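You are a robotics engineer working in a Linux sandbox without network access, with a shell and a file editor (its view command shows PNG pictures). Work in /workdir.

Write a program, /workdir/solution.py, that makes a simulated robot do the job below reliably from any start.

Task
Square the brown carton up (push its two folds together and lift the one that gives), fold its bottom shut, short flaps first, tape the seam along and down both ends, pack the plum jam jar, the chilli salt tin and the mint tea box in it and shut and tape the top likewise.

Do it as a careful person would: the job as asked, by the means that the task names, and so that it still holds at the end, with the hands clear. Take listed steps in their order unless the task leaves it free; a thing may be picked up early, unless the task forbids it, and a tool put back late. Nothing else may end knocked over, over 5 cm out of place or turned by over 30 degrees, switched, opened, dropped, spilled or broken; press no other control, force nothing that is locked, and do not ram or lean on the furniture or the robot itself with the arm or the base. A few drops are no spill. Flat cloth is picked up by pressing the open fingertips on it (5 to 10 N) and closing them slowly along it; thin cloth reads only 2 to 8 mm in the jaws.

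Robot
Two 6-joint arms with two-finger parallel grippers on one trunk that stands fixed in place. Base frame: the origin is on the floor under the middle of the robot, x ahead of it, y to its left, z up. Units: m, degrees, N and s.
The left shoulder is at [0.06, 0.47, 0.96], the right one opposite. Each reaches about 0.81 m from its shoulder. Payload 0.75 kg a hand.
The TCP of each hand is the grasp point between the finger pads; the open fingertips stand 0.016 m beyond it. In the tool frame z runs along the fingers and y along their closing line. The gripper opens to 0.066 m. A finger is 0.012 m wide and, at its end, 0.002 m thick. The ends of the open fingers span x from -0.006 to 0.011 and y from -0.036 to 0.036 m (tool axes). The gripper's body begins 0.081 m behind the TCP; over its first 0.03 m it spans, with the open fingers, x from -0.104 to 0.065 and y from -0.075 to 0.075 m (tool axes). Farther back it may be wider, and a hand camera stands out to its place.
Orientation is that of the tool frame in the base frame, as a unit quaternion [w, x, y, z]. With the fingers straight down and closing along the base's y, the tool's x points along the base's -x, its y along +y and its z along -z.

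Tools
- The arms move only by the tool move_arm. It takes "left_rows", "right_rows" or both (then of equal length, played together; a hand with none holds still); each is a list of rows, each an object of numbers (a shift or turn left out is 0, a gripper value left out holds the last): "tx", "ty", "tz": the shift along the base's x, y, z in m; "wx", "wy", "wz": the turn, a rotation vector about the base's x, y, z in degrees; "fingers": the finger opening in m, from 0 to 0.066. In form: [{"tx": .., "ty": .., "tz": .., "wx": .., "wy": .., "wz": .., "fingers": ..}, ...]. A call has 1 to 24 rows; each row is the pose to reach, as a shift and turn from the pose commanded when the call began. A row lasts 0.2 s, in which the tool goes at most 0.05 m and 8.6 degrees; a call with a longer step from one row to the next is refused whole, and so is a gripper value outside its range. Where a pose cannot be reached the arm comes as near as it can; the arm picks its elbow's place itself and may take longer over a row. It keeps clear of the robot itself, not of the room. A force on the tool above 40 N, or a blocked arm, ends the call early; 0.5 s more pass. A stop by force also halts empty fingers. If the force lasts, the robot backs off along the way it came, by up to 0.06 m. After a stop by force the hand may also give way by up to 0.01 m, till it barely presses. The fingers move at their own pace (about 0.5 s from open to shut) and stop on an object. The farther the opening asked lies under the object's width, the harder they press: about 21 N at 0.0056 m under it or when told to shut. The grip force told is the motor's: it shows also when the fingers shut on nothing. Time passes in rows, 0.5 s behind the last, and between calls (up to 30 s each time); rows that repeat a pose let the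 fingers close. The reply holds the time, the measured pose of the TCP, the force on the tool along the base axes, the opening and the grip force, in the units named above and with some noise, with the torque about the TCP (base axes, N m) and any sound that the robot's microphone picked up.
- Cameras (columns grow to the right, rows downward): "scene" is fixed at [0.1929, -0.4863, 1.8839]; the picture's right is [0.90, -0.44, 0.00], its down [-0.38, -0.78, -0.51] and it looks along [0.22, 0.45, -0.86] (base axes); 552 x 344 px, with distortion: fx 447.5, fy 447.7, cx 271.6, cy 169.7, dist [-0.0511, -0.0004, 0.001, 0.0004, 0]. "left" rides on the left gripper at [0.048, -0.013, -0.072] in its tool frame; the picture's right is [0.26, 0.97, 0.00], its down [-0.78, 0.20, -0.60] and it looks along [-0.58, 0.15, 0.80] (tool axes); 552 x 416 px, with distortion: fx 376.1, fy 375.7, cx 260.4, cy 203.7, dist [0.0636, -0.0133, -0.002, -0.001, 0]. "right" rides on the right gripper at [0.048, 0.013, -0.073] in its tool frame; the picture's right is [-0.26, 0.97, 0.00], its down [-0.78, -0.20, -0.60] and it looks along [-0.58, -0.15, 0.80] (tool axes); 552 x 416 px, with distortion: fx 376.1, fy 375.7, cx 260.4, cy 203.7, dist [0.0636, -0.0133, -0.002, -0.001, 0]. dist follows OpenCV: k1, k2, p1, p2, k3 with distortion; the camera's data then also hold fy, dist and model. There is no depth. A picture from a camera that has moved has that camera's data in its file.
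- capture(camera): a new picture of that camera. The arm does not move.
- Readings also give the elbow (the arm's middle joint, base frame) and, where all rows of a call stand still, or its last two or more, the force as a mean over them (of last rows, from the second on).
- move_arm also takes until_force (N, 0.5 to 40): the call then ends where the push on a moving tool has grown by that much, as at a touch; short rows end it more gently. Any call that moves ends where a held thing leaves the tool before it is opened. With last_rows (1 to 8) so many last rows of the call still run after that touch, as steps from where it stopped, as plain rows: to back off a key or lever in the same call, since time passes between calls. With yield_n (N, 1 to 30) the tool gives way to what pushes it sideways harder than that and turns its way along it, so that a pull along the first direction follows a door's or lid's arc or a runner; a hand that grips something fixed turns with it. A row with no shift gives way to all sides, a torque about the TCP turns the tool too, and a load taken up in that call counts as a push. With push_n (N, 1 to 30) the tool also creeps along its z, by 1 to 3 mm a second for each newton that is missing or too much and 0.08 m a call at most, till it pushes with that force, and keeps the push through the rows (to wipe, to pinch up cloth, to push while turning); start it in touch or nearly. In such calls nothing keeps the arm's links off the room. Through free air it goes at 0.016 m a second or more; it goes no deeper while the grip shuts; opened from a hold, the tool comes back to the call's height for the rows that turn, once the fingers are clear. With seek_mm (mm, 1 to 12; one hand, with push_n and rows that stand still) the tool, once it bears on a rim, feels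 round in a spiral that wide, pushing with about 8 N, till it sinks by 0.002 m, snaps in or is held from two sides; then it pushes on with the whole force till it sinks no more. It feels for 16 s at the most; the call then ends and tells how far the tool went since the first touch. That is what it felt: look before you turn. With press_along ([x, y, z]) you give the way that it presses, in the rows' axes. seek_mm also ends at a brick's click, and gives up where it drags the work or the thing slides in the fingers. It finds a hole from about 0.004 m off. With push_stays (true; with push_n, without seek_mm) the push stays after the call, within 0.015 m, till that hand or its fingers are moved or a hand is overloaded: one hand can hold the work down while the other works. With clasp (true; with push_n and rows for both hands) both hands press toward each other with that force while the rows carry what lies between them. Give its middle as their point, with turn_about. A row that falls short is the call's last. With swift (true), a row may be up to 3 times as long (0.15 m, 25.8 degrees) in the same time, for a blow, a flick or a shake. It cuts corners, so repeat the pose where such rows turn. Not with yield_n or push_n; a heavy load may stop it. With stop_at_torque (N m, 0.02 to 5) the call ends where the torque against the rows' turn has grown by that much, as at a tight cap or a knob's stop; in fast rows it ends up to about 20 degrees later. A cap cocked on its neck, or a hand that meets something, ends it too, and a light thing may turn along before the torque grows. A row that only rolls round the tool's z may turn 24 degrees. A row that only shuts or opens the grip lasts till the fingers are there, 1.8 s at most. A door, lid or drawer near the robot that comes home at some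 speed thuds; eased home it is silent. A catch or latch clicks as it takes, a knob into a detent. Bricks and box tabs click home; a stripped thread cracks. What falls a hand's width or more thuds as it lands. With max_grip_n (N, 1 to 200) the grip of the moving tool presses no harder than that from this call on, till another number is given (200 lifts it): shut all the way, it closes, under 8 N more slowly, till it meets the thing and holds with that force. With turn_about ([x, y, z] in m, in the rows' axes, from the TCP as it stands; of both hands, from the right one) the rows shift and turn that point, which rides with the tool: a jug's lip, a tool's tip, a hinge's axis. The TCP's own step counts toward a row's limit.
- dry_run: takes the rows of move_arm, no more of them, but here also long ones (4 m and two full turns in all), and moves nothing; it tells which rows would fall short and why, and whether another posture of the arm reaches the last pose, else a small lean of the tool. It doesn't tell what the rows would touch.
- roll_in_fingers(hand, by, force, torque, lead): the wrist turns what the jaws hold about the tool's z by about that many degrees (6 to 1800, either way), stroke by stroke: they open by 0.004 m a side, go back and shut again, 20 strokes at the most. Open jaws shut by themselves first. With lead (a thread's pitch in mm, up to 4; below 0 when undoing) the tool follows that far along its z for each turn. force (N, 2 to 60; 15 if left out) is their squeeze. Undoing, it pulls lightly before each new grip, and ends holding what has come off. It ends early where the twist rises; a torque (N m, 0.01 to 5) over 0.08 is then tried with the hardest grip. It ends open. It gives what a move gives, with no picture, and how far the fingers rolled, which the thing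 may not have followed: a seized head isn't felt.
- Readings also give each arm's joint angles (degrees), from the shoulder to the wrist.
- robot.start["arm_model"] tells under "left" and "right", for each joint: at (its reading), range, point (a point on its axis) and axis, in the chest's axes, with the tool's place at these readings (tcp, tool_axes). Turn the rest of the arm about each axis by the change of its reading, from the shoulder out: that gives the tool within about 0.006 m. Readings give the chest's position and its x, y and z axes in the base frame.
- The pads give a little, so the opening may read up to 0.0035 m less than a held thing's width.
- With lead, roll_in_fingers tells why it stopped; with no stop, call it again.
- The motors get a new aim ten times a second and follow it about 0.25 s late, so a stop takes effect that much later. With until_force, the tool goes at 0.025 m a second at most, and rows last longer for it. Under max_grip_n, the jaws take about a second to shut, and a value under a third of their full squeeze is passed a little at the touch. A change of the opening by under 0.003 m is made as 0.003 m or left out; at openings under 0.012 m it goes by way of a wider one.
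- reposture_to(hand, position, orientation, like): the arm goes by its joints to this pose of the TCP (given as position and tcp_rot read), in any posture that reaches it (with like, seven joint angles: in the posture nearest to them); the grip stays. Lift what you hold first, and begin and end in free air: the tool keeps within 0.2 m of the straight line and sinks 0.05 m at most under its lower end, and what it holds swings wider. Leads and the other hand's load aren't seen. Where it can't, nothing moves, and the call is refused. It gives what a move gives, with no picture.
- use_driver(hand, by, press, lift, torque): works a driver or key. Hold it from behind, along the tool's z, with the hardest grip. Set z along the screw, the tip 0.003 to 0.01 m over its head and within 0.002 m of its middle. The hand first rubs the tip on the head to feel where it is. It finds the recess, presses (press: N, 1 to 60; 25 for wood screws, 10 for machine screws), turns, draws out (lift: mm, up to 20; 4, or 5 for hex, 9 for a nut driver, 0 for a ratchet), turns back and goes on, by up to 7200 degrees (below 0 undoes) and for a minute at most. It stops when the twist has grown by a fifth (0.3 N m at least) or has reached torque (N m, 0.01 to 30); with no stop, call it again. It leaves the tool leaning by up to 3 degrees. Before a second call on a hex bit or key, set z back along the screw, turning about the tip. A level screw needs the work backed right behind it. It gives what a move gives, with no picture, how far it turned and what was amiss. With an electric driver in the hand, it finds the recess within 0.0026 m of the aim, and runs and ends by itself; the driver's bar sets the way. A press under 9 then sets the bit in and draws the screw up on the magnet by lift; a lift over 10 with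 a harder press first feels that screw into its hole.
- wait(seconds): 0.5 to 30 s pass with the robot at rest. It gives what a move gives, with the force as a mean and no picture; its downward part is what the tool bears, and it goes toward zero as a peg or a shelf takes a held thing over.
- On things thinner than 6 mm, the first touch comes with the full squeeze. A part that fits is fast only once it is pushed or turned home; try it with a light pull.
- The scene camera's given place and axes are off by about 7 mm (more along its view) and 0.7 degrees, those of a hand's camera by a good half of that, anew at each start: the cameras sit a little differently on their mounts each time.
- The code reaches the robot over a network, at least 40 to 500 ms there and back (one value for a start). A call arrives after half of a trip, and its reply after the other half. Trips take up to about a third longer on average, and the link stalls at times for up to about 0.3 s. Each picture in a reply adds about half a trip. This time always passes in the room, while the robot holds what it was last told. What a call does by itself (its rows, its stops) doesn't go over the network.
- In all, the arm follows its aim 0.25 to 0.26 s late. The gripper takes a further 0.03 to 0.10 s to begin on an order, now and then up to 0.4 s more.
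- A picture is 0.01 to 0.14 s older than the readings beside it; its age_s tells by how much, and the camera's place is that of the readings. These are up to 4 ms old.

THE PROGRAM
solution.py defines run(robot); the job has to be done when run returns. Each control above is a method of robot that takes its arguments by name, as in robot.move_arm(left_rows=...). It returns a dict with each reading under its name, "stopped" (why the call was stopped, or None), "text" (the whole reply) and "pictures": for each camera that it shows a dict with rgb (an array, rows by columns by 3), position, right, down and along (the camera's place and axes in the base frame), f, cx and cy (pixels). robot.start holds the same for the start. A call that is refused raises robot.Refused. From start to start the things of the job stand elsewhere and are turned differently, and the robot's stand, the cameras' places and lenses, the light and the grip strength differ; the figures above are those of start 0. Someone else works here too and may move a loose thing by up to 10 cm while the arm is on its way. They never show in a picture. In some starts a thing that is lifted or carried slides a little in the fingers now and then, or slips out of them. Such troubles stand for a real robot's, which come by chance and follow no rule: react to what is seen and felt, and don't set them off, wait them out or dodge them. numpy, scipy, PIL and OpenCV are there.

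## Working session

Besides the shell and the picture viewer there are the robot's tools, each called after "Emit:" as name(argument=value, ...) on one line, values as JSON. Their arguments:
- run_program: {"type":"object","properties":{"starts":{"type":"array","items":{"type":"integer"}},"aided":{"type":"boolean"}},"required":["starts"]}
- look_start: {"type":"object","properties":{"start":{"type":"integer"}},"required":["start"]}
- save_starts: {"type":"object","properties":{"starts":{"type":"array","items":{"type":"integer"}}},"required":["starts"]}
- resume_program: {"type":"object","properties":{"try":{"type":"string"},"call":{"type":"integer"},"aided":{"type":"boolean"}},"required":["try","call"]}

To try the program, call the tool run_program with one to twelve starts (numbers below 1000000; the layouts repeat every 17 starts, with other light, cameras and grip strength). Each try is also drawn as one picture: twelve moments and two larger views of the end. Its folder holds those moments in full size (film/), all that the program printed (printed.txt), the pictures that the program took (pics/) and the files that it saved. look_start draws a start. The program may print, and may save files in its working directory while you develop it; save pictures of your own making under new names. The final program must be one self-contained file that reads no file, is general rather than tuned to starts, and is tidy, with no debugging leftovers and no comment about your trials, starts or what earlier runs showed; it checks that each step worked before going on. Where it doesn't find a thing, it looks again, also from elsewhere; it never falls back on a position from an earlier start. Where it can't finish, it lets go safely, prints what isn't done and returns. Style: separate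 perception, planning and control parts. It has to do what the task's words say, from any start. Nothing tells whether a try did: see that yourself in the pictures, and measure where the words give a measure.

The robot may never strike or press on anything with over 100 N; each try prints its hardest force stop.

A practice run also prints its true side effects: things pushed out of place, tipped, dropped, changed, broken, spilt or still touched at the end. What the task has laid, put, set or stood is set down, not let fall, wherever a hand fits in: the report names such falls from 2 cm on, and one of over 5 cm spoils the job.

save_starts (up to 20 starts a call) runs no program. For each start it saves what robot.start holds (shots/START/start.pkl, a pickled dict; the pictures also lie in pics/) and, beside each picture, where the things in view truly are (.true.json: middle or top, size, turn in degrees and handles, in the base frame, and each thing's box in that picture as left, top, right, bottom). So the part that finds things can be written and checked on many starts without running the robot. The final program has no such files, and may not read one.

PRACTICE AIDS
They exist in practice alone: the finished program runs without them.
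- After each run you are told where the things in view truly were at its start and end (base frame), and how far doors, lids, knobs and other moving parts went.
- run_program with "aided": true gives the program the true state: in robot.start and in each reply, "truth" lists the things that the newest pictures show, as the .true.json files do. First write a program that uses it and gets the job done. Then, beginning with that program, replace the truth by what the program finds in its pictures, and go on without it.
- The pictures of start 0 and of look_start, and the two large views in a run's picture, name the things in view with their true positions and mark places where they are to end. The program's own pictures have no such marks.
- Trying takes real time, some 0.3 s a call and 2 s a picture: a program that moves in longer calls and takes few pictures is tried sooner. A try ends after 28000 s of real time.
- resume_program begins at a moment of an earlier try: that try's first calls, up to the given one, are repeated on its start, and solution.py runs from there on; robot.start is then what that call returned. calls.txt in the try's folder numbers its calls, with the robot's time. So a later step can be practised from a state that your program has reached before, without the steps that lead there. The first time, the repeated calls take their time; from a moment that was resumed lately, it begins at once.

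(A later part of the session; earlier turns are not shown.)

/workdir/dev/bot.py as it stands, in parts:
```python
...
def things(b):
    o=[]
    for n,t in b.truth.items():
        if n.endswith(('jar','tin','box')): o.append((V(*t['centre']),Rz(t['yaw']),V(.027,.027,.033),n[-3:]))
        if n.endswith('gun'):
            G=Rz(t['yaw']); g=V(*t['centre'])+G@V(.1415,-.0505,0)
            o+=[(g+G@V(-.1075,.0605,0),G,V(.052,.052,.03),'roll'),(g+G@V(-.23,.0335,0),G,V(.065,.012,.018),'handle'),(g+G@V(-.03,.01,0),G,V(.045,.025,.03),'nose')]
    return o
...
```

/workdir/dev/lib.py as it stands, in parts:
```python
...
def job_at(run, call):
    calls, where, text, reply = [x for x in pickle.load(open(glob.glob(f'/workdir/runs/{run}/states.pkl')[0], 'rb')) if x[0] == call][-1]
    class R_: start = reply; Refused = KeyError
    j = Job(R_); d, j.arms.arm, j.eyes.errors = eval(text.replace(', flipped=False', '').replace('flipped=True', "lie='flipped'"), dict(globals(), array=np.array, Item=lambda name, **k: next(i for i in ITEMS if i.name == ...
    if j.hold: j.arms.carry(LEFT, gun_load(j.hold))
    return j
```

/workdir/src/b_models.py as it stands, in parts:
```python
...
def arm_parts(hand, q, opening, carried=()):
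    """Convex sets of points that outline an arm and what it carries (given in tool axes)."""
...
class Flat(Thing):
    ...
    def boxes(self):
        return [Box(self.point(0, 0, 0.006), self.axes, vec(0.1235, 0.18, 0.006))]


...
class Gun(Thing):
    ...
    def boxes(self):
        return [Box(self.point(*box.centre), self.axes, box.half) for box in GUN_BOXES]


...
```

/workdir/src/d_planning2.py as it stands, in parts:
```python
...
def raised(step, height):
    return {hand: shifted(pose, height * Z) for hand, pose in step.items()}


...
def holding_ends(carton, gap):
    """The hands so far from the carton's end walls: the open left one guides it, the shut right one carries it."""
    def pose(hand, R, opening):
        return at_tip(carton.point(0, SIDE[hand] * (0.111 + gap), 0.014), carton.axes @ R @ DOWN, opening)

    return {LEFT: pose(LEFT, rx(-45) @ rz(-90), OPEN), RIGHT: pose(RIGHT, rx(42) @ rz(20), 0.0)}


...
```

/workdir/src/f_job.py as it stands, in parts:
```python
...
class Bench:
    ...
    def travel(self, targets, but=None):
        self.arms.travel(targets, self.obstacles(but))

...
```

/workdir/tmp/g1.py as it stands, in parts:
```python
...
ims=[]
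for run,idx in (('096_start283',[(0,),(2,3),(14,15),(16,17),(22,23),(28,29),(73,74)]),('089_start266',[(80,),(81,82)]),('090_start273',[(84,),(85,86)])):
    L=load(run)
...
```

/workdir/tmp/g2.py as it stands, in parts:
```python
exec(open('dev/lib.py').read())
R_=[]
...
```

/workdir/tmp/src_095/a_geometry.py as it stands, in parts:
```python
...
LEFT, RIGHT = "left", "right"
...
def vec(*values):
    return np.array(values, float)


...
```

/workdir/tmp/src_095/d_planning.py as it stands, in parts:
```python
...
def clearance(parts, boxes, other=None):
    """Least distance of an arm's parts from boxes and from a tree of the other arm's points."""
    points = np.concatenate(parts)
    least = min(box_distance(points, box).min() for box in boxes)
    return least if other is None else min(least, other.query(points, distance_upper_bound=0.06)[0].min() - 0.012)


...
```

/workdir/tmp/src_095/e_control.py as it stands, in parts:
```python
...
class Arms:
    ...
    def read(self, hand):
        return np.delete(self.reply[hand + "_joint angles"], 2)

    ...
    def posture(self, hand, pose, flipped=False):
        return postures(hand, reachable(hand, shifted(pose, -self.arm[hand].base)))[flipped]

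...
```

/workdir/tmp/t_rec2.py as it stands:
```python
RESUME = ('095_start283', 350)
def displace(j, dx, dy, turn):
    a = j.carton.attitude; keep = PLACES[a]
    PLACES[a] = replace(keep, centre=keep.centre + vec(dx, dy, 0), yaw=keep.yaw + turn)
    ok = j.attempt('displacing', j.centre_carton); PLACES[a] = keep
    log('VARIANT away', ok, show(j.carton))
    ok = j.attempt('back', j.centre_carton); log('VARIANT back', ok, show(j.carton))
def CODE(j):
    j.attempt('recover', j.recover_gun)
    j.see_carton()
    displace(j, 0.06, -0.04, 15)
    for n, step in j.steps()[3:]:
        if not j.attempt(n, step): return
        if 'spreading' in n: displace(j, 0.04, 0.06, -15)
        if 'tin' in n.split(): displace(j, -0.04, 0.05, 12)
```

```bash
cd /workdir; sed -i 's/RIGHT: pose(RIGHT, rx(42) @ rz(20), 0.0)}/RIGHT: pose(RIGHT, ry(35) @ rx(39), 0.0)}/' src/d_planning2.py; cat > tmp/g3.py <<'EOF'
exec(open('dev/lib.py').read())
for dx,dy,t in ((0,0,0),(.06,-.04,15),(.04,.06,-10),(-.04,.05,12),(-.04,-.04,0),(.05,0,0),(0,-.06,0)):
  for near in (0,1):
    j=job_at('096_start283',564); m=j.carton; m=replace(m,centre=m.centre+vec(dx,dy,0),yaw=m.yaw+t); j.cartons=[m]
    if near: j.things={i:replace(th,centre=vec(.28+.09*k,-.228,th.centre[2])) for k,(i,th) in enumerate(j.things.items())}
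    try: j.arms.play=lambda *a,**k:None; j.travel(raised(holding_ends(m,.035),.03)); r='ok'
    except Trouble as e: r=e
    p=holding_ends(m,0)[RIGHT]; q=j.arms.posture(RIGHT,p)
    print(dx,dy,t,near,r,q.round(),round(1000*clearance(arm_parts(RIGHT,q,0),[b for th in j.things.values() for b in th.boxes()])))
EOF
python tmp/g3.py; dev/mk.sh dev "$(cat tmp/t_rec2.py)"
```

```text
0 0 0 0 ok [ 43.  27. 122. 107.  33.  -3.] 43
0 0 0 1 ok [ 43.  27. 122. 107.  33.  -3.] -2
0.06 -0.04 15 0 ok [ 26.  36. 103.  70.  52.  11.] -4
0.06 -0.04 15 1 ok [ 26.  36. 103.  70.  52.  11.] 0
0.04 0.06 -10 0 ok [ 52.  34. 108. 117.  21.   4.] 79
0.04 0.06 -10 1 ok [ 52.  34. 108. 117.  21.   4.] 26
-0.04 0.05 12 0 ok [ 46.  31. 113.  92.  37.   7.] 61
-0.04 0.05 12 1 ok [ 46.  31. 113.  92.  37.   7.] 15
-0.04 -0.04 0 0 ok [ 43.  22. 134. 116.  36. -14.] 69
-0.04 -0.04 0 1 ok [ 43.  22. 134. 116.  36. -14.] 11
0.05 0 0 0 ok [ 38.  32. 113.  95.  35.   7.] 19
0.05 0 0 1 ok [ 38.  32. 113.  95.  35.   7.] -3
0 -0.06 0 0 ok [ 35.  24. 130. 105.  38.  -9.] 27
0 -0.06 0 1 ok [ 35.  24. 130. 105.  38.  -9.] 6
```

```bash
cd /workdir; ls runs | tail -5; cat tmp/t_rec2.py; wc -l src/*.py solution.py
```

```text
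095_start283
095_start284
095_start285
095_start286
096_start283
RESUME = ('095_start283', 350)
def displace(j, dx, dy, turn):
    a = j.carton.attitude; keep = PLACES[a]
    PLACES[a] = replace(keep, centre=keep.centre + vec(dx, dy, 0), yaw=keep.yaw + turn)
    ok = j.attempt('displacing', j.centre_carton); PLACES[a] = keep
    log('VARIANT away', ok, show(j.carton))
    ok = j.attempt('back', j.centre_carton); log('VARIANT back', ok, show(j.carton))
def CODE(j):
    j.attempt('recover', j.recover_gun)
    j.see_carton()
    displace(j, 0.06, -0.04, 15)
    for n, step in j.steps()[3:]:
        if not j.attempt(n, step): return
        if 'spreading' in n: displace(j, 0.04, 0.06, -15)
        if 'tin' in n.split(): displace(j, -0.04, 0.05, 12)
   175 src/a_geometry.py
   190 src/b_models.py
   343 src/c_perception.py
   287 src/c_perception2.py
   164 src/d_planning.py
   371 src/d_planning2.py
   180 src/e_control.py
   844 src/f_job.py
  2730 solution.py
  5284 total
```

```bash
cd /workdir; cat src/f_job.py
```

```text
# ======================================================================================
# The job
# ======================================================================================

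VANTAGES = (0 * Z, -0.14 * X, 0.17 * Y, -0.17 * Y)      # where a hand looks for it, from that place
UNTAPED = {"near end": 3, "near half": 5, "far half": 5, "far end": 3}      # spots of the tape's path without tape


def require(condition, otherwise):
    if not condition:
        raise Trouble(otherwise)


class Bench:
    """Keeps track of the things on the table, and brings the hands to them."""

    def __init__(self, robot):
        self.arms = Arms(robot)
        self.eyes = Eyes(robot, self.arms)
        self.cartons = []               # what the carton may be like, the likeliest first
        self.gun, self.gun_home, self.hold = None, None, None
        self.gun_fell = False
        self.things = {}                # those that still stand outside
        self.packed = {}                # the slots of the others

    @property
    def carton(self):
        return self.cartons[0]

    def expect(self, carton):
        self.cartons = [carton, self.carton]

    def obstacles(self, but=None):
        if self.gun is None:
            return [CLUTTER, leaflet_zone()]
        things = [self.carton, *self.things.values()] + ([] if self.hold else [self.gun])
        return [leaflet_zone(self.gun_home)] + [box for thing in things if thing is not but for box in thing.boxes()]

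    def travel(self, targets, but=None):
        self.arms.travel(targets, self.obstacles(but))

    def step_aside(self, *hands):
        self.travel({hand: ASIDE for hand in hands})

    def locate(self, name, find, guesses, hands, spare):
        """Looks near the guesses and widely round them; then again, with a spare hand from several places."""
        found, share = track(find, self.eyes.views(hands), guesses)
        expected = any(np.linalg.norm(found.centre - guess.centre) < 2 * NEARBY for guess in guesses)
        if share > (SURE if hands or expected else CERTAIN):
            return found
        self.step_aside(*spare)
        for vantage in [found.middle] * int(share > SURE) + [guesses[0].middle + shift for shift in VANTAGES]:
            with suppress(OutOfReach):
                self.travel({spare[0]: overlooking(spare[0], vantage)})
            found, share = track(find, self.eyes.views(spare[:1]), guesses)
            if share > SURE:
                self.step_aside(spare[0])
                return found
        raise Trouble(f"the {name} is not to be seen")

    def see_carton(self, hands=(LEFT, RIGHT), spare=(LEFT, RIGHT)):
        carton = self.locate("carton", find_carton, self.cartons, hands, spare)
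        self.cartons = [carton if carton.attitude == "flat" else replace(carton, play=np.minimum(carton.play, 8))]

    def see_gun(self, hands=(LEFT,), spare=(LEFT,)):
        def find(views, gun, radius):
            if radius == NEARBY:
                return find_gun(views, gun, radius, 14)
            return best_fit(find_gun(views, gun.lying(lie), 0.3, 180) for lie in (GUN_LIES if self.gun_fell else [gun.lie]))

        self.gun = self.locate("tape gun", find, [self.gun], hands, spare)

    def see_thing(self, item, hands=(RIGHT,)):
        others = [thing for thing in self.things.values() if thing.item != item]
        others += [in_slot(self.carton, *packed) for packed in self.packed.items()]

        def find(views, thing, radius):
            return find_standing(views, thing, radius if radius == NEARBY else 0.33, others)

        self.things[item] = self.locate(item.name, find, [self.things[item]], hands, (RIGHT,))

    def see_things(self):
        """Finds the things to pack. Of the two round ones, the tin is the one with the warmer top."""
        self.things = {}
        for item in ITEMS:
            self.things[item] = Standing(vec(0.45, -0.27, TRAY + item.height), 0, item)
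            self.see_thing(item, ())
        jar, tin = ITEMS[:2]
        if self.things[jar].warmth > self.things[tin].warmth:
            self.things.update({item: Standing(vec(*self.things[other].centre[:2], TRAY + item.height), 0, item)
                                for item, other in ((jar, tin), (tin, jar))})
            self.see_thing(jar, ())
            self.see_thing(tin, ())

    def approach(self, hover, look):
        """Goes to the poses that hover() gives and looks from there, till the thing is where they expect it."""
        for _ in range(4):
            aims = hover()
            self.travel(aims)
            arrived = both(self.arms.goal)
            look()
            if all(np.linalg.norm(pose.p - aims[hand].p) < 0.015 for hand, pose in hover().items()):
                if any(np.linalg.norm(self.arms.goal(hand).p - arrived[hand].p) > 0.001 for hand in aims):
                    self.travel(hover())
                return
        raise Trouble("a thing does not stay where it is")

    def approach_carton(self, hover):
        attitude = self.carton.attitude

        def look():
            self.see_carton()
            require(self.carton.attitude == attitude, "the carton does not lie as it did")

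        self.approach(lambda: hover(self.carton), look)

    def see_flat(self):
        """Finds the flat carton. The scene camera is not used again if it misses what a hand's camera sees."""
        self.eyes.fixed = [SCENE]
        flat, share = find_flat(self.eyes.views(()))
        if share < CERTAIN:
            self.travel({LEFT: overlooking(LEFT, vec(0.42, 0.05, TABLE))})
            seen, sure = find_flat([self.eyes.view(LEFT)])
            if sure > share and (share < SURE or np.linalg.norm(seen.centre - flat.centre) > 0.06):
                flat, share, self.eyes.fixed = seen, sure, []
        require(share > SURE, "the flat carton is not to be seen")
        return flat

    def survey(self):
        """Finds all things, and learns the errors of the arms and cameras from views of the flat carton."""
        self.gun = None
        self.travel(both(lambda hand: PARKED))
        for hand in SIDE:
            self.arms.reposture(hand, PARKED)
        flat, views = self.see_flat(), []
        for hand in SIDE:
            for q in calibration_postures(hand, flat):
                self.travel({hand: q})
                views.append(self.eyes.view(hand))
            self.travel({hand: PARKED})
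        fixed = self.eyes.views(())
        if fixed:
            again, share = fit_pose(fixed, flat_shape, flat)
            require(share > SURE and np.linalg.norm(again.centre - flat.centre) < 0.003, "the carton has been moved")
        self.eyes.errors, flat = calibrate(fixed, views, flat)
        for hand in SIDE:
            self.arms.set_errors(hand, self.eyes.errors[hand][6:12], self.eyes.errors[hand][12:] / 1000)
        self.cartons = [flat]
        self.see_things()
        self.gun = self.locate("tape gun", lambda views, gun, _: find_gun(views, gun, 0.28, 60),
                               [Gun(vec(0.58, 0.32, GUN_HEIGHT), 0)], (), (LEFT,))


class Job(Bench):
    """The steps of the job. Each looks first at what is left to do, so that it can be tried again."""

    def __init__(self, robot):
        super().__init__(robot)
        self.slots, self.carried = None, None
        self.bare = None                # how many spots in each part of the tape's path lack tape

    # ---- The tape gun ----

    def grip_handle(self, grasp):
        """Takes the gun's handle in a grip so light that the gun can swing in it."""
        arms = self.arms
        arms.move(LEFT, shifted(grasp, 0.045 * Z))
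        arms.settle(LEFT)
        arms.move(LEFT, grasp, speed=0.012)
        arms.settle(LEFT)
        arms.grip([LEFT], 0.0, max_grip_n=13)
        require(0.016 < arms.width(LEFT) < 0.028, "the fingers have missed the tape gun's handle")

    def release_handle(self, place):
        self.arms.grip([LEFT], 0.05)
        self.gun, self.hold = place, None
        self.arms.shift({LEFT: 0.05 * Z}, speed=0.012)

    def take_gun(self):
        """Lifts the gun, which swings down till its handle rests against the hand."""
        arms = self.arms
        self.approach(lambda: {LEFT: gun_hover(gun_grasp(self.gun))}, self.see_gun)
        require(self.gun.lie == "on its plate", "the tape gun does not lie on its plate")
        self.gun_home = self.gun_home or self.gun
        self.grip_handle(gun_grasp(self.gun))
        self.set_hold(HANGING)
        arms.shift({LEFT: 0.165 * Z}, speed=0.01)
        arms.grip([LEFT], 0.0, max_grip_n=200)
        require(arms.width(LEFT) > 0.016, "the tape gun has left the hand")
        self.set_hold(HANGING._replace(width=arms.width(LEFT)))

    def set_hold(self, hold):
        self.hold = hold
        self.arms.carry(LEFT, gun_load(hold))

    def put_gun(self, place):
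        """Lays the gun down nose first; it swings back in the fingers as the handle sinks."""
        arms, skew = self.arms, wrap(heading(gun_grasp(place).R[:, 0]) - place.yaw)
        place = Gun(place.middle + rz(skew) @ (place.centre - place.middle), place.yaw + skew)
        end = gun_grasp(place)._replace(opening=0.0)
        self.travel({LEFT: shifted(end, place.axes @ vec(0.02, 0, 0.16))})
        arms.move(LEFT, shifted(end, place.axes @ vec(0.02, 0, 0.11)))
        arms.settle(LEFT)
        arms.move(LEFT, shifted(end, place.axes @ vec(0.008, 0, 0.05)), speed=0.008)
        arms.carry(LEFT, NO_LOAD._replace(weight=2.0))
        arms.move(LEFT, end, speed=0.006)
        arms.carry(LEFT, NO_LOAD)
        arms.move(LEFT, end)
        self.release_handle(place)
        arms.move(LEFT, gun_hover(gun_grasp(place)))
        self.see_gun()

    def recover_gun(self):
        """Finds the fallen gun, and sees to it that it lies out of the way and ready to hand."""
        def look():
            self.approach(lambda: {LEFT: overlooking(LEFT, self.gun.middle)}, self.see_gun)

        def examine():
            look()
            if self.gun.lie == "on its roll":
                self.topple_gun()
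                look()
            require(self.gun.lie != "on its roll", "the tape gun still stands on its roll")
            return handy(self.gun, self.obstacles(but=self.gun)) and not in_the_way(self.gun)

        self.see_gun(())
        with suppress(Trouble):
            self.see_shut(())
        for remedy in (self.drag_gun, self.relay_gun, None):
            if examine():
                break
            require(remedy, "the tape gun does not lie ready to hand")
            remedy()
        self.gun_fell = False

    def topple_gun(self):
        """Tips the gun that stands on its roll over."""
        arms, (start, *poses) = self.arms, gun_toppling(self.gun, self.obstacles(but=self.gun))
        self.travel({LEFT: shifted(start, 0.06 * Z)})
        arms.move(LEFT, shifted(start, 0.02 * Z))
        arms.settle(LEFT)
        arms.move(LEFT, start, speed=0.008, push=-7 * Z)
        self.gun = Gun(vec(*(self.gun.centre + poses[-1].p - start.p)[:2], GUN_HEIGHT), self.gun.yaw)
        arms.move(LEFT, *poses, speed=0.006, push=-7 * Z)
        arms.shift({LEFT: 0.1 * Z})

    def drag_gun(self):
        """Presses on the gun's roll and drags it to the open table."""
        arms, roll = self.arms, self.gun.point(*GUN_ROLL)
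        way = vec(*OPEN_TABLE, roll[2]) - roll
        if np.linalg.norm(way) < 0.05:
            return
        start, *poses = gun_dragging(self.gun, self.obstacles(but=self.gun))
        self.travel({LEFT: shifted(start, 0.04 * Z)})
        arms.move(LEFT, start, speed=0.008, push=-9 * Z)
        self.gun = replace(self.gun, centre=self.gun.centre + way)
        arms.move(LEFT, *poses, speed=0.012, push=-9 * Z)
        arms.shift({LEFT: 0.06 * Z})

    def relay_gun(self):
        """Lifts the gun by the end of its handle till it dangles, and lays it out the right way up."""
        arms = self.arms
        grasp = dangling_grasp(self.gun, self.obstacles(but=self.gun))
        laying = laying_out(0 if grasp.R[:, 1] @ self.gun.axes[:, 1] > 0 else 180)
        self.travel({LEFT: shifted(grasp, 0.1 * Z)})
        self.grip_handle(grasp)
        arms.carry(LEFT, DANGLING)
        arms.shift({LEFT: 0.3 * Z}, speed=0.015)
        self.travel({LEFT: laying[0]}, but=self.gun)
        arms.move(LEFT, *laying[1:3], speed=0.012)
        arms.settle(LEFT)
        arms.carry(LEFT, NO_LOAD._replace(weight=2.0))
        arms.move(LEFT, *laying[3:], speed=0.012)
        arms.carry(LEFT, NO_LOAD)
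        self.release_handle(GUN_LAID)

    # ---- Squaring the carton up and standing it bottom up ----

    def lay_out(self):
        """Drags the flat carton to where there is room to square it."""
        arms = self.arms
        for _ in range(5):
            place, crowded = squaring_place(self.carton, self.gun, self.things.values())
            if crowded and np.linalg.norm(self.gun.centre - GUN_REST.centre) > 0.03:
                self.take_gun()
                self.put_gun(GUN_REST)
                continue
            if (np.abs(self.carton.centre - place.centre) < (0.009, 0.015, 1)).all() and abs(wrap(self.carton.yaw)) < 4.5:
                return
            self.approach_carton(lambda flat: raised(dragging(drag_stroke(flat, place))[0], 0.05))
            stroke = drag_stroke(self.carton, place)
            steps, press = dragging(stroke), both(lambda hand: -4 * Z)
            arms.follow([raised(steps[0], 0.008)])
            arms.follow(steps[:1], speed=0.005, push=press)
            self.expect(stroke[-1])
            arms.follow(steps[1:], speed=0.01, push=press)
            arms.shift(both(lambda hand: 0.005 * Z))
            arms.shift(both(lambda hand: 0.05 * Z))
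            self.see_carton()
        raise Trouble("the flat carton does not follow the fingers")

    def feel_table(self, flat):
        """Sets both hands' fingertips on the table beside the flat carton, which tells their true height."""
        arms = self.arms
        step = {LEFT: pinning(flat, 0.018, 0.001), RIGHT: shifted(hooking(flat, 2), flat.axes @ vec(0, -0.016, -0.001))}
        arms.follow([raised(step, 0.014)])
        arms.settle(LEFT, RIGHT)
        arms.follow([step], speed=0.005, push=both(lambda hand: -5.5 * Z))
        for hand in SIDE:
            arms.arm[hand].base = arms.arm[hand].base + arms.lack(hand)[2] * Z
        arms.follow([{LEFT: pinning(flat, 0.012, 0.0075), RIGHT: step[RIGHT]}], speed=0.005)
        arms.settle(LEFT)

    def pin(self, flat):
        """Slides the left fingertips against the upper layer's edge and presses the lower layer down."""
        arms = self.arms
        for height in (0.0075, 0.009, 0.006):
            arms.move(LEFT, pinning(flat, 0.012, height), speed=0.005)
            arms.settle(LEFT)
            arms.move(LEFT, pinning(flat, -0.003, height), speed=0.004)
            arms.move(LEFT, pinning(flat, -0.003, 0.0045), push=-8.3 * Z)
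            if abs(arms.lack(LEFT)[2]) < 0.002:
                return
            arms.move(LEFT, pinning(flat, -0.003, 0.014))
< truncated lines 327-540 >
...        return
        raise Trouble("the roller is not to be seen by the seam")

    def lay(self, part, start, stations, ahead, down):
        """Rolls through stations; if no tape is heard to unwind, again, harder and a little to each side."""
        self.arms.heard = ""
        for harder, across in ((1, 0), (1.2, 0.007), (1.2, -0.007)):
            if start or across:
                self.roll([start or stations[0]], 0, 0 if start else 3, across, 0.012)
            self.roll(stations[:1], ahead * harder, down * harder, across)
            self.roll(stations[1:], ahead * harder, down * harder, across)
            if "rip" in self.arms.heard or not self.bare[part]:
                self.correct_roller(-across * X)
                return True
        return False

    def tape_near_end(self):
        """Sticks the tape's end to the near wall and takes the roller round the edge."""
        self.roll([(-0.07, 0.03, 0)], across=self.roller()[0], speed=0.012)
        self.roll([(-0.145, 0.03, 0), (-0.14, -0.04, 0)], speed=0.025)
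        self.correct_roller(0.005 * X)          # a push on this wall turns the gun aside in the fingers
        self.lay("near end", (-0.134, -0.05, 0), [(-WALL, -0.05, 0), (-WALL, -0.008, 0)], 8.5, -0.5)
        self.roll([(-WALL, 0.0, 0)], 3, -1)
        self.roll([(-0.122, 0.025, 0)])
        stuck = False
        for along in (-0.095, -0.087, -0.079):
            stuck |= self.lay("near half", (along, 0.025, 0), [(along, ROLLER, 0), (-0.068, ROLLER, 0)], 0, 9)
            if self.roller()[1] > -0.092:
                break
            self.roll([(-0.105, 0.03, 0)])      # the roller has caught on the edge
        require(self.roller()[1] > -0.092, "the roller does not get onto the top")
        require(stuck or self.carton.taped, "the tape does not stick to the top")
        self.correct_roller((self.roller()[2] - ROLLER) * -Z)
        self.cartons = [replace(self.carton, taped=True)]

    def tape_seam(self):
        """The right fingers make way for the roller, and come back behind it."""
        arms = self.arms
        arms.shift({RIGHT: 0.008 * Z})
        arms.move(RIGHT, barring(self.carton, -0.014, 0.025, 0.03), barring(self.carton, -0.025, 0.018, 0.065), speed=0.02)
        self.see_roller()
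        arms.move(RIGHT, barring(self.carton, -0.04, 0.045, 0.07))
        self.lay("near half", None, [(-0.068, ROLLER, 0), (0, ROLLER, 10)], 0, 9)
        require(self.roller()[2] > -0.002, "the roller has left the top")
        self.lay("far half", None, [(0, ROLLER, 10), (0.075, ROLLER, 22), (0.09, ROLLER, 28)], 0, 9)
        arms.move(RIGHT, barring(self.carton, -0.025, 0.02, -0.018), speed=0.025)
        arms.move(RIGHT, barring(self.carton, -0.025, 0, -0.018), speed=0.008, push=-17 * Z)

    def pried(self):
        """How far a load on the roller has moved it by turning the gun in the fingers, which that opens."""
        return float(np.clip(0.004 + 11 * (self.arms.width(LEFT) - self.hold.width), 0.004, 0.028))

    def tape_far_end(self):
        """Rolls round the far edge and down the wall, then tips the blade onto the tape."""
        self.roll([(0.102, ROLLER, 35)], 0, 10)
        behind = float(np.clip(0.092 + self.pried() * cosd(35) - self.roller()[1], 0, 0.014))
        if behind:
            self.roll([(0.103 + behind, ROLLER, 35)], 0, 10)
        self.roll([(0.112 + behind / 2, ROLLER, 42)], 0, 5)
        self.roll([(0.122, 0.006, 50), (0.126, -0.007, 58)], 0, 1.3)
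        self.roll([(WALL, -0.008, 62)], -8.5, 0)
        wall = float(np.clip(self.roller()[1] + 0.004, WALL - 0.012, WALL))     # keeps up the push on a yielding grip
        self.roll([(wall, self.pried() * sind(63) - 0.013, 63)], -8.5, 0)
        pried = self.pried()

        def height(wanted, lean):
            return wanted + pried * sind(lean)

        self.lay("far end", None, [(wall, height(-0.011, 63), 63), (wall, height(-0.056, 63), 63)], -8.5, 0)
        self.arms.heard = ""
        for lean in (48, 41, 35, 29, 23):
            self.roll([(wall - 0.004, height(-0.053, lean), lean)], -4.2, 0.5, turn=3)
            if "snap" in self.arms.heard:
                break
        self.roll([(0.15, -0.04, 35)], speed=0.008)
        self.roll([(0.165, 0.04, 30)], speed=0.015)

    def see_shut(self, hands=(LEFT, RIGHT)):
        """Looks at the carton, whose long flaps may have sprung open if they were shut."""
        if self.carton.attitude in PLACES and min(self.carton.upper) > 80:
            self.cartons = [self.carton] * self.carton.taped + [sprung_open(self.carton)]
        self.see_carton(hands)

    def lacking_tape(self):
        """Looks at the carton from both ends, and names the parts of the seam that want tape."""
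        self.approach(lambda: both(lambda hand: inspecting(hand, self.carton)), self.see_shut)
        self.bare = find_bare(self.eyes.views(SIDE), self.carton) if self.carton.taped else UNTAPED
        return [part for part, spots in self.bare.items() if spots]

    def close(self, shut, gun_place):
        """Shuts the upper flaps and tapes them, as far as that is still to do."""
        if not self.carton.taped:
            self.see_shut()
        elif not self.lacking_tape():
            return
        self.centre_carton()
        if self.carton.taped:
            self.approach_carton(lambda carton: {RIGHT: barring(carton, height=0.04)})
            self.press_bar(self.carton)
        else:
            self.bare = UNTAPED
            shut()
        self.take_gun()
        self.aim_roller()
        self.tape_near_end()
        self.tape_seam()
        self.tape_far_end()
        self.put_gun(gun_place or self.gun_home)
        self.arms.shift({RIGHT: 0.008 * Z})
        self.arms.shift({RIGHT: 0.06 * Z})
        lacking = self.lacking_tape()
        require(not lacking, "tape is lacking at the " + " and the ".join(lacking))

    def close_bottom(self):
        self.close(self.shut_bottom, GUN_REST)

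    def close_top(self):
        self.close(self.shut_top, None)

    # ---- Turning over and packing ----

    def turn_over(self):
        arms = self.arms
        self.see_carton()
        if self.carton.attitude == "bottom up":
            self.centre_carton()
            self.step_aside(LEFT, RIGHT)
            middle, yaw, _, slope = turning_over(self.carton)[0]
            hover = clasping(middle + 0.13 * Z, yaw, 0, slope, 0.04)
            arms.reposture(RIGHT, arms.posture(RIGHT, hover[RIGHT], flipped=True))
            self.approach(lambda: {LEFT: hover[LEFT]}, lambda: self.see_carton(spare=(LEFT,)))
            require(np.linalg.norm((self.carton.centre - middle)[:2]) < 0.015, "the carton has been moved")
            stages = turning_over(self.carton)
            arms.follow([clasping(*stages[0], 0.016)])
            arms.settle(LEFT, RIGHT)
            self.expect(replace(PACKING, shear=-self.carton.shear, play=(8, 8, 8, 8)))
            for stage in stages:
                arms.follow([clasping(*stage, 0.001)], speed=0.008, turn=5,
                            push=both(lambda hand: -8 * SIDE[hand] * rz(stage[1]) @ Y))
                require(stage[2] == 180 or arms.lack(LEFT)[2] > -0.014, "the carton does not turn with the fingers")
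            middle, yaw, turned, slope = stages[-1]
            arms.follow([clasping(middle, yaw, turned, slope, 0.012)], speed=0.005)
            arms.follow([clasping(middle + 0.065 * Z, yaw, turned, -25, 0.025),
                         clasping(middle + 0.17 * Z, yaw, turned, -30, 0.05)])
            arms.reposture(RIGHT, ASIDE)
            self.see_carton()
        require(self.carton.attitude == "upright", "the carton has not turned over")

    def spread_flaps(self):
        """Bends the top flaps outwards, to make room for the hand."""
        arms = self.arms
        self.centre_carton()
        for walls in (SHORT_FLAP, LONG_FLAP):
            self.approach_carton(lambda carton: raised(spreading(carton, walls, 17), 0.06))
            carton = self.carton
            arms.follow([spreading(carton, walls, 17)])
            bent_out = np.isin(range(4), list(walls.values()))
            self.cartons = [replace(carton, upper=tuple(np.where(bent_out, -24, carton.upper)), play=tuple(4 + 20 * bent_out))]
            arms.follow([spreading(carton, walls, angle) for angle in np.linspace(0, -65, 5)], speed=0.01)
            arms.follow([spreading(carton, walls, angle) for angle in np.linspace(-40, 0, 4)], speed=0.015)
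            arms.shift(both(lambda hand: 0.06 * Z))
        self.step_aside(LEFT, RIGHT)
        spread = replace(self.carton, play=(28, 28, 28, 28))
        self.cartons = [spread]
        self.see_carton(())
        if max(self.carton.upper) > -8:
            self.cartons = [spread]
            self.approach_carton(lambda carton: {RIGHT: overlooking(RIGHT, carton.centre)})
            self.step_aside(RIGHT)
        require(max(self.carton.upper) < -8, "the top flaps do not stay spread")

    def pick(self, item):
        arms = self.arms

        def grasp():
            thing = self.things[item]
            return thing_grasp(thing, self.slots[item].tilt, self.obstacles(but=thing))

        self.approach(lambda: {RIGHT: drawn_back(grasp().pose, 0.118 - item.height)}, lambda: self.see_thing(item))
        taken = grasp()
        arms.move(RIGHT, shifted(taken.pose, 0.035 * Z))
        arms.settle(RIGHT)
        arms.move(RIGHT, taken.pose, speed=0.012)
        arms.grip([RIGHT], 0.0, max_grip_n=item.grip)
        require(0.044 < arms.width(RIGHT) < 0.056, f"the fingers have missed the {item.name}")
        self.carried = taken
        arms.carry(RIGHT, thing_load(self.things.pop(item), taken.pose))
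        arms.shift({RIGHT: 0.08 * Z}, speed=0.015)

    def set_down(self, place):
        """Stands the carried thing at a place below the hand."""
        arms, pose = self.arms, setting(self.carried, place)
        arms.move(RIGHT, shifted(pose, 0.075 * Z), speed=0.025)
        arms.settle(RIGHT)
        arms.move(RIGHT, shifted(pose, 0.012 * Z), speed=0.012)
        arms.carry(RIGHT, NO_LOAD)
        arms.move(RIGHT, shifted(pose, -0.001 * Z), speed=0.005)
        arms.grip([RIGHT], OPEN)
        self.things[place.item], self.carried = place, None
        arms.move(RIGHT, shifted(arms.goal(RIGHT), 0.03 * Z), drawn_back(arms.goal(RIGHT), 0.058), speed=0.015)

    def pack(self, item):
        def slot():
            return in_slot(self.carton, item, self.slots[item])

        def packed():
            return np.linalg.norm((self.things[item].centre - slot().centre)[:2]) < 0.014

        self.slots = self.slots or share_slots(self.things.values())
        self.see_carton((), (RIGHT,))
        self.centre_carton()
        self.see_thing(item, ())
        if not packed():
            self.pick(item)
            self.approach(lambda: {RIGHT: shifted(setting(self.carried, slot()), 0.17 * Z)},
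                          lambda: self.see_carton((RIGHT,), (LEFT,)))
            self.set_down(slot())
            self.see_thing(item)
            require(packed(), f"the {item.name} does not stand in its place in the carton")
            self.arms.shift({RIGHT: 0.11 * Z})
        del self.things[item]
        self.packed[item] = self.slots[item]

    def return_gun(self):
        gun, home = self.gun, self.gun_home
        if gun.lie != home.lie or np.linalg.norm(gun.middle - home.middle) > 0.04 or abs(wrap(gun.yaw - home.yaw)) > 26:
            self.take_gun()
            self.put_gun(self.gun_home)

    def finish(self):
        self.travel(both(lambda hand: PARKED))

    def steps(self):
        return [("finding the things", self.survey),
                ("squaring the carton up", self.square_up),
                ("standing it bottom up", self.stand_up),
                ("shutting and taping its bottom", self.close_bottom),
                ("turning it over", self.turn_over),
                ("spreading its top flaps", self.spread_flaps),
                *((f"packing the {item.name}", lambda item=item: self.pack(item)) for item in ITEMS),
                ("shutting and taping its top", self.close_top),
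                ("putting the tape gun back", self.return_gun),
                ("taking the hands away", self.finish)]

    def note_losses(self):
        """Takes what has left a hand to lie beneath it."""
        arms = self.arms
        if self.carried and arms.width(RIGHT) < 0.04:
            thing, self.carried = self.carried.thing, None
            self.things[thing.item] = replace(thing, centre=vec(*arms.pose(RIGHT).p[:2], thing.centre[2]))
        if arms.arm[LEFT].load.weight and arms.width(LEFT) < 0.014:
            self.gun, self.hold, self.gun_fell = Gun(vec(*arms.pose(LEFT).p[:2], GUN_HEIGHT), 0), None, True

    def let_go(self):
        """Takes the hands off the carton and clear of it, and sets down what they hold."""
        arms = self.arms
        self.note_losses()
        laden = [hand for hand, load in ((LEFT, self.hold), (RIGHT, self.carried)) if load]
        free = [hand for hand in SIDE if hand not in laden]
        for hand in free:
            arms.carry(hand, NO_LOAD)
        gripping = [hand for hand in free if 0.001 < arms.width(hand) < 0.06]
        if gripping:
            arms.follow([{hand: arms.goal(hand)._replace(opening=min(OPEN, arms.width(hand) + 0.03)) for hand in gripping}])
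        with suppress(OutOfReach):
            arms.shift(both(lambda hand: 0.01 * Z if hand in laden else -0.06 * arms.goal(hand).R[:, 2]), speed=0.012)
        for hand in SIDE:
            if arms.pose(hand).p[2] < 1.0:
                arms.shift({hand: (1.0 - arms.pose(hand).p[2]) * Z}, speed=0.02)
        for hand in free:
            arms.reposture(hand, ASIDE)
        if self.hold:
            self.put_gun(GUN_REST)
        if self.carried:
            self.travel({RIGHT: shifted(self.carried.pose._replace(opening=0.0), 0.1 * Z)})
            self.set_down(self.carried.thing)
        for hand in laden:
            arms.reposture(hand, ASIDE)

    def succeeds(self, name, action):
        try:
            action()
        except (Trouble, self.arms.robot.Refused) as trouble:
            print(f"Trouble in {name}: {trouble}.")
            return False
        return True

    def attempt(self, name, step):
        """Tries a step, letting go after each failure. Tells whether it was done."""
        for _ in range(4):
            if self.succeeds(name, step):
                return True
            if not any(self.succeeds("letting go", self.let_go) for _ in range(3)):
                break
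            if self.gun_fell and step != self.recover_gun:
                self.attempt("picking up the fallen tape gun", self.recover_gun)
        return False


def run(robot):
    job = Job(robot)
    steps = job.steps()
    while steps and job.attempt(*steps[0]):
        steps.pop(0)
    print("Not done: " + "; ".join(name for name, _ in steps) + "." if steps else "The job is done.")
```

Emit:
resume_program(try="095_start283", call=350, aided=true)

```text
start 283: the program ran to its end; ended at 1301 s after 389 calls; force stops 0; side effects: none; picture: runs/097_start283/film.png
truly, at the start (base frame, m): brown carton middle [0.471, 0.203, 0.742], turned -92.0 degrees; plum jam jar middle [0.646, -0.296, 0.775], turned 81.0 degrees; brown carton inside top [0.429, 0.205, 0.818], turned -92.0 degrees; chilli salt tin middle [0.557, -0.282, 0.77], turned 81.0 degrees; mint tea box middle [0.468, -0.268, 0.777], turned 81.0 degrees; brown carton back bottom flap middle [0.38, 0.056, 0.751], turned to 0.0 degrees (shut 90.0, open 0.0); brown carton front bottom flap middle [0.385, 0.206, 0.742], turned to 0.0 degrees (shut 90.0, open 0.0); brown carton left bottom flap middle [0.39, 0.236, 0.748], turned to 0.0 degrees (shut 90.0, open 0.0); brown carton back wall middle [0.466, 0.053, 0.751], turned to 178.0 degrees (shut 90.0, open 0.0); brown carton left wall middle [0.472, 0.233, 0.748], turned to 2.0 degrees (shut 90.0, open 0.0); brown carton back top flap middle [0.553, 0.05, 0.751], turned to 0.0 degrees (shut 90.0, open 0.0); brown carton front top flap middle [0.558, 0.2, 0.742], turned to 0.0 degrees (shut 90.0, open 0.0); brown carton left top flap middle [0.555, 0.23, 0.748], turned to 0.0 degrees (shut 90.0, open 0.0); tea towel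 middle [0.534, -0.501, 0.752], its own corners [[0.391, -0.362, 0.741], [0.41, -0.605, 0.741], [0.662, -0.628, 0.741], [0.659, -0.395, 0.741]], 48% lying open
truly, at the end (base frame, m): brown carton middle [0.46, -0.035, 0.79], turned -132.0 degrees; tea towel middle [0.534, -0.501, 0.752], its own corners [[0.391, -0.362, 0.741], [0.41, -0.605, 0.741], [0.662, -0.628, 0.741], [0.659, -0.395, 0.741]], 48% lying open
truly, parts that move: brown carton back bottom flap turns from 90 (shut) to 0 (open) degrees: 0 at the start, 0 to 90.1 on the way, 90 at the end; brown carton front bottom flap turns from 90 (shut) to 0 (open) degrees: 0 at the start, 0 to 90.4 on the way, 90 at the end; brown carton left bottom flap turns from 90 (shut) to 0 (open) degrees: 0 at the start, 0 to 93.3 on the way, 89.7 at the end; brown carton back wall turns from 90 (shut) to 0 (open) degrees: 178 at the start, 92.5 to 178 on the way, 92.6 at the end; brown carton left wall turns from 90 (shut) to 0 (open) degrees: 2 at the start, 2 to 87.5 on the way, 87.4 at the end; brown carton back top flap turns from 90 (shut) to 0 (open) degrees: 0 at the start, -44 to 90.3 on the way, 90.3 at the end; brown carton front top flap turns from 90 (shut) to 0 (open) degrees: 0 at the start, -52.8 to 90 on the way, 89.9 at the end; brown carton left top flap turns from 90 (shut) to 0 (open) degrees: 0 at the start, -54.4 to 111.3 on the way, 90 at the end
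```

```bash
cd /workdir; cat runs/097_start283/printed.txt | tail -30; grep -E "tape gun pics|topple|VARIANT|TROUBLE|find_bare" runs/097*/dev.txt | cut -c1-260
```

```text
  = tape gun pics 0.. shares [0.18, 0.62, 0.65, 0.18, 0.7, 0.66] cpu 13.0 found [448 410 887] 12.7 on its roll true [448 404 885] 11.0 on its roll 
  = tape gun pics 4.. shares [0.72] cpu 0.2 found [453 411 887] 12.4 on its roll true [448 404 885] 11.0 on its roll 
> 360 t=672 recover_gun/topple_gun pic 6
   361 topple_gun travel n12 L lack[1 1 -2] F[3 -1 0] w20   
   362 topple_gun move n2 L lack[-0 1 -0] F[0 -2 2] w20  | [390 48 864] -47.0 bot 2 [93 93 90 90] 
   363 topple_gun move n3 L lack[-2 -0 -3] F[-3 1 17] w20   
   364 topple_gun move n15 L lack[5 -5 8] F[-2 3 1] w20  | [390 48 864] -47.3 bot 2 [93 93 90 90] 
   365 topple_gun shift n3 L lack[1 -1 1] F[-0 -1 -2] w20   
  = tape gun pics 6.. shares [0.39, 0.79, 0.78] cpu 7.6 found [504 327 769] 14.1 true [502 325 769] 13.0 
VARIANT away True [431 6 864] -30.0 bot 4 [90 90 90 90]
VARIANT back True [374 47 864] -44.8 bot 3 [90 90 90 89]
  = find_bare {'near end': 0, 'far end': 0, 'near half': 0, 'far half': 0}
VARIANT away True [435 89 790] -49.9 upr -1 [-25 -19 -18 -27]
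VARIANT back True [399 19 790] -39.4 upr -1 [-28 -14 -19 -26]
VARIANT away True [360 65 790] -28.7 upr -2 [-27 -7 -19 -26]
VARIANT back True [392 21 790] -39.7 upr -1 [-27 -7 -18 -26]
  = tape gun pics 101.. shares [0.63, 0.68, 0.64] cpu 3.1 found [503 325 769] 12.7 true [502 325 769] 13.0 
  = tape gun pics 105.. shares [0.83] cpu 0.3 found [727 390 769] 4.8 true [726 392 769] 5.0 
  = find_bare {'near end': 0, 'far end': 0, 'near half': 0, 'far half': 0}
```

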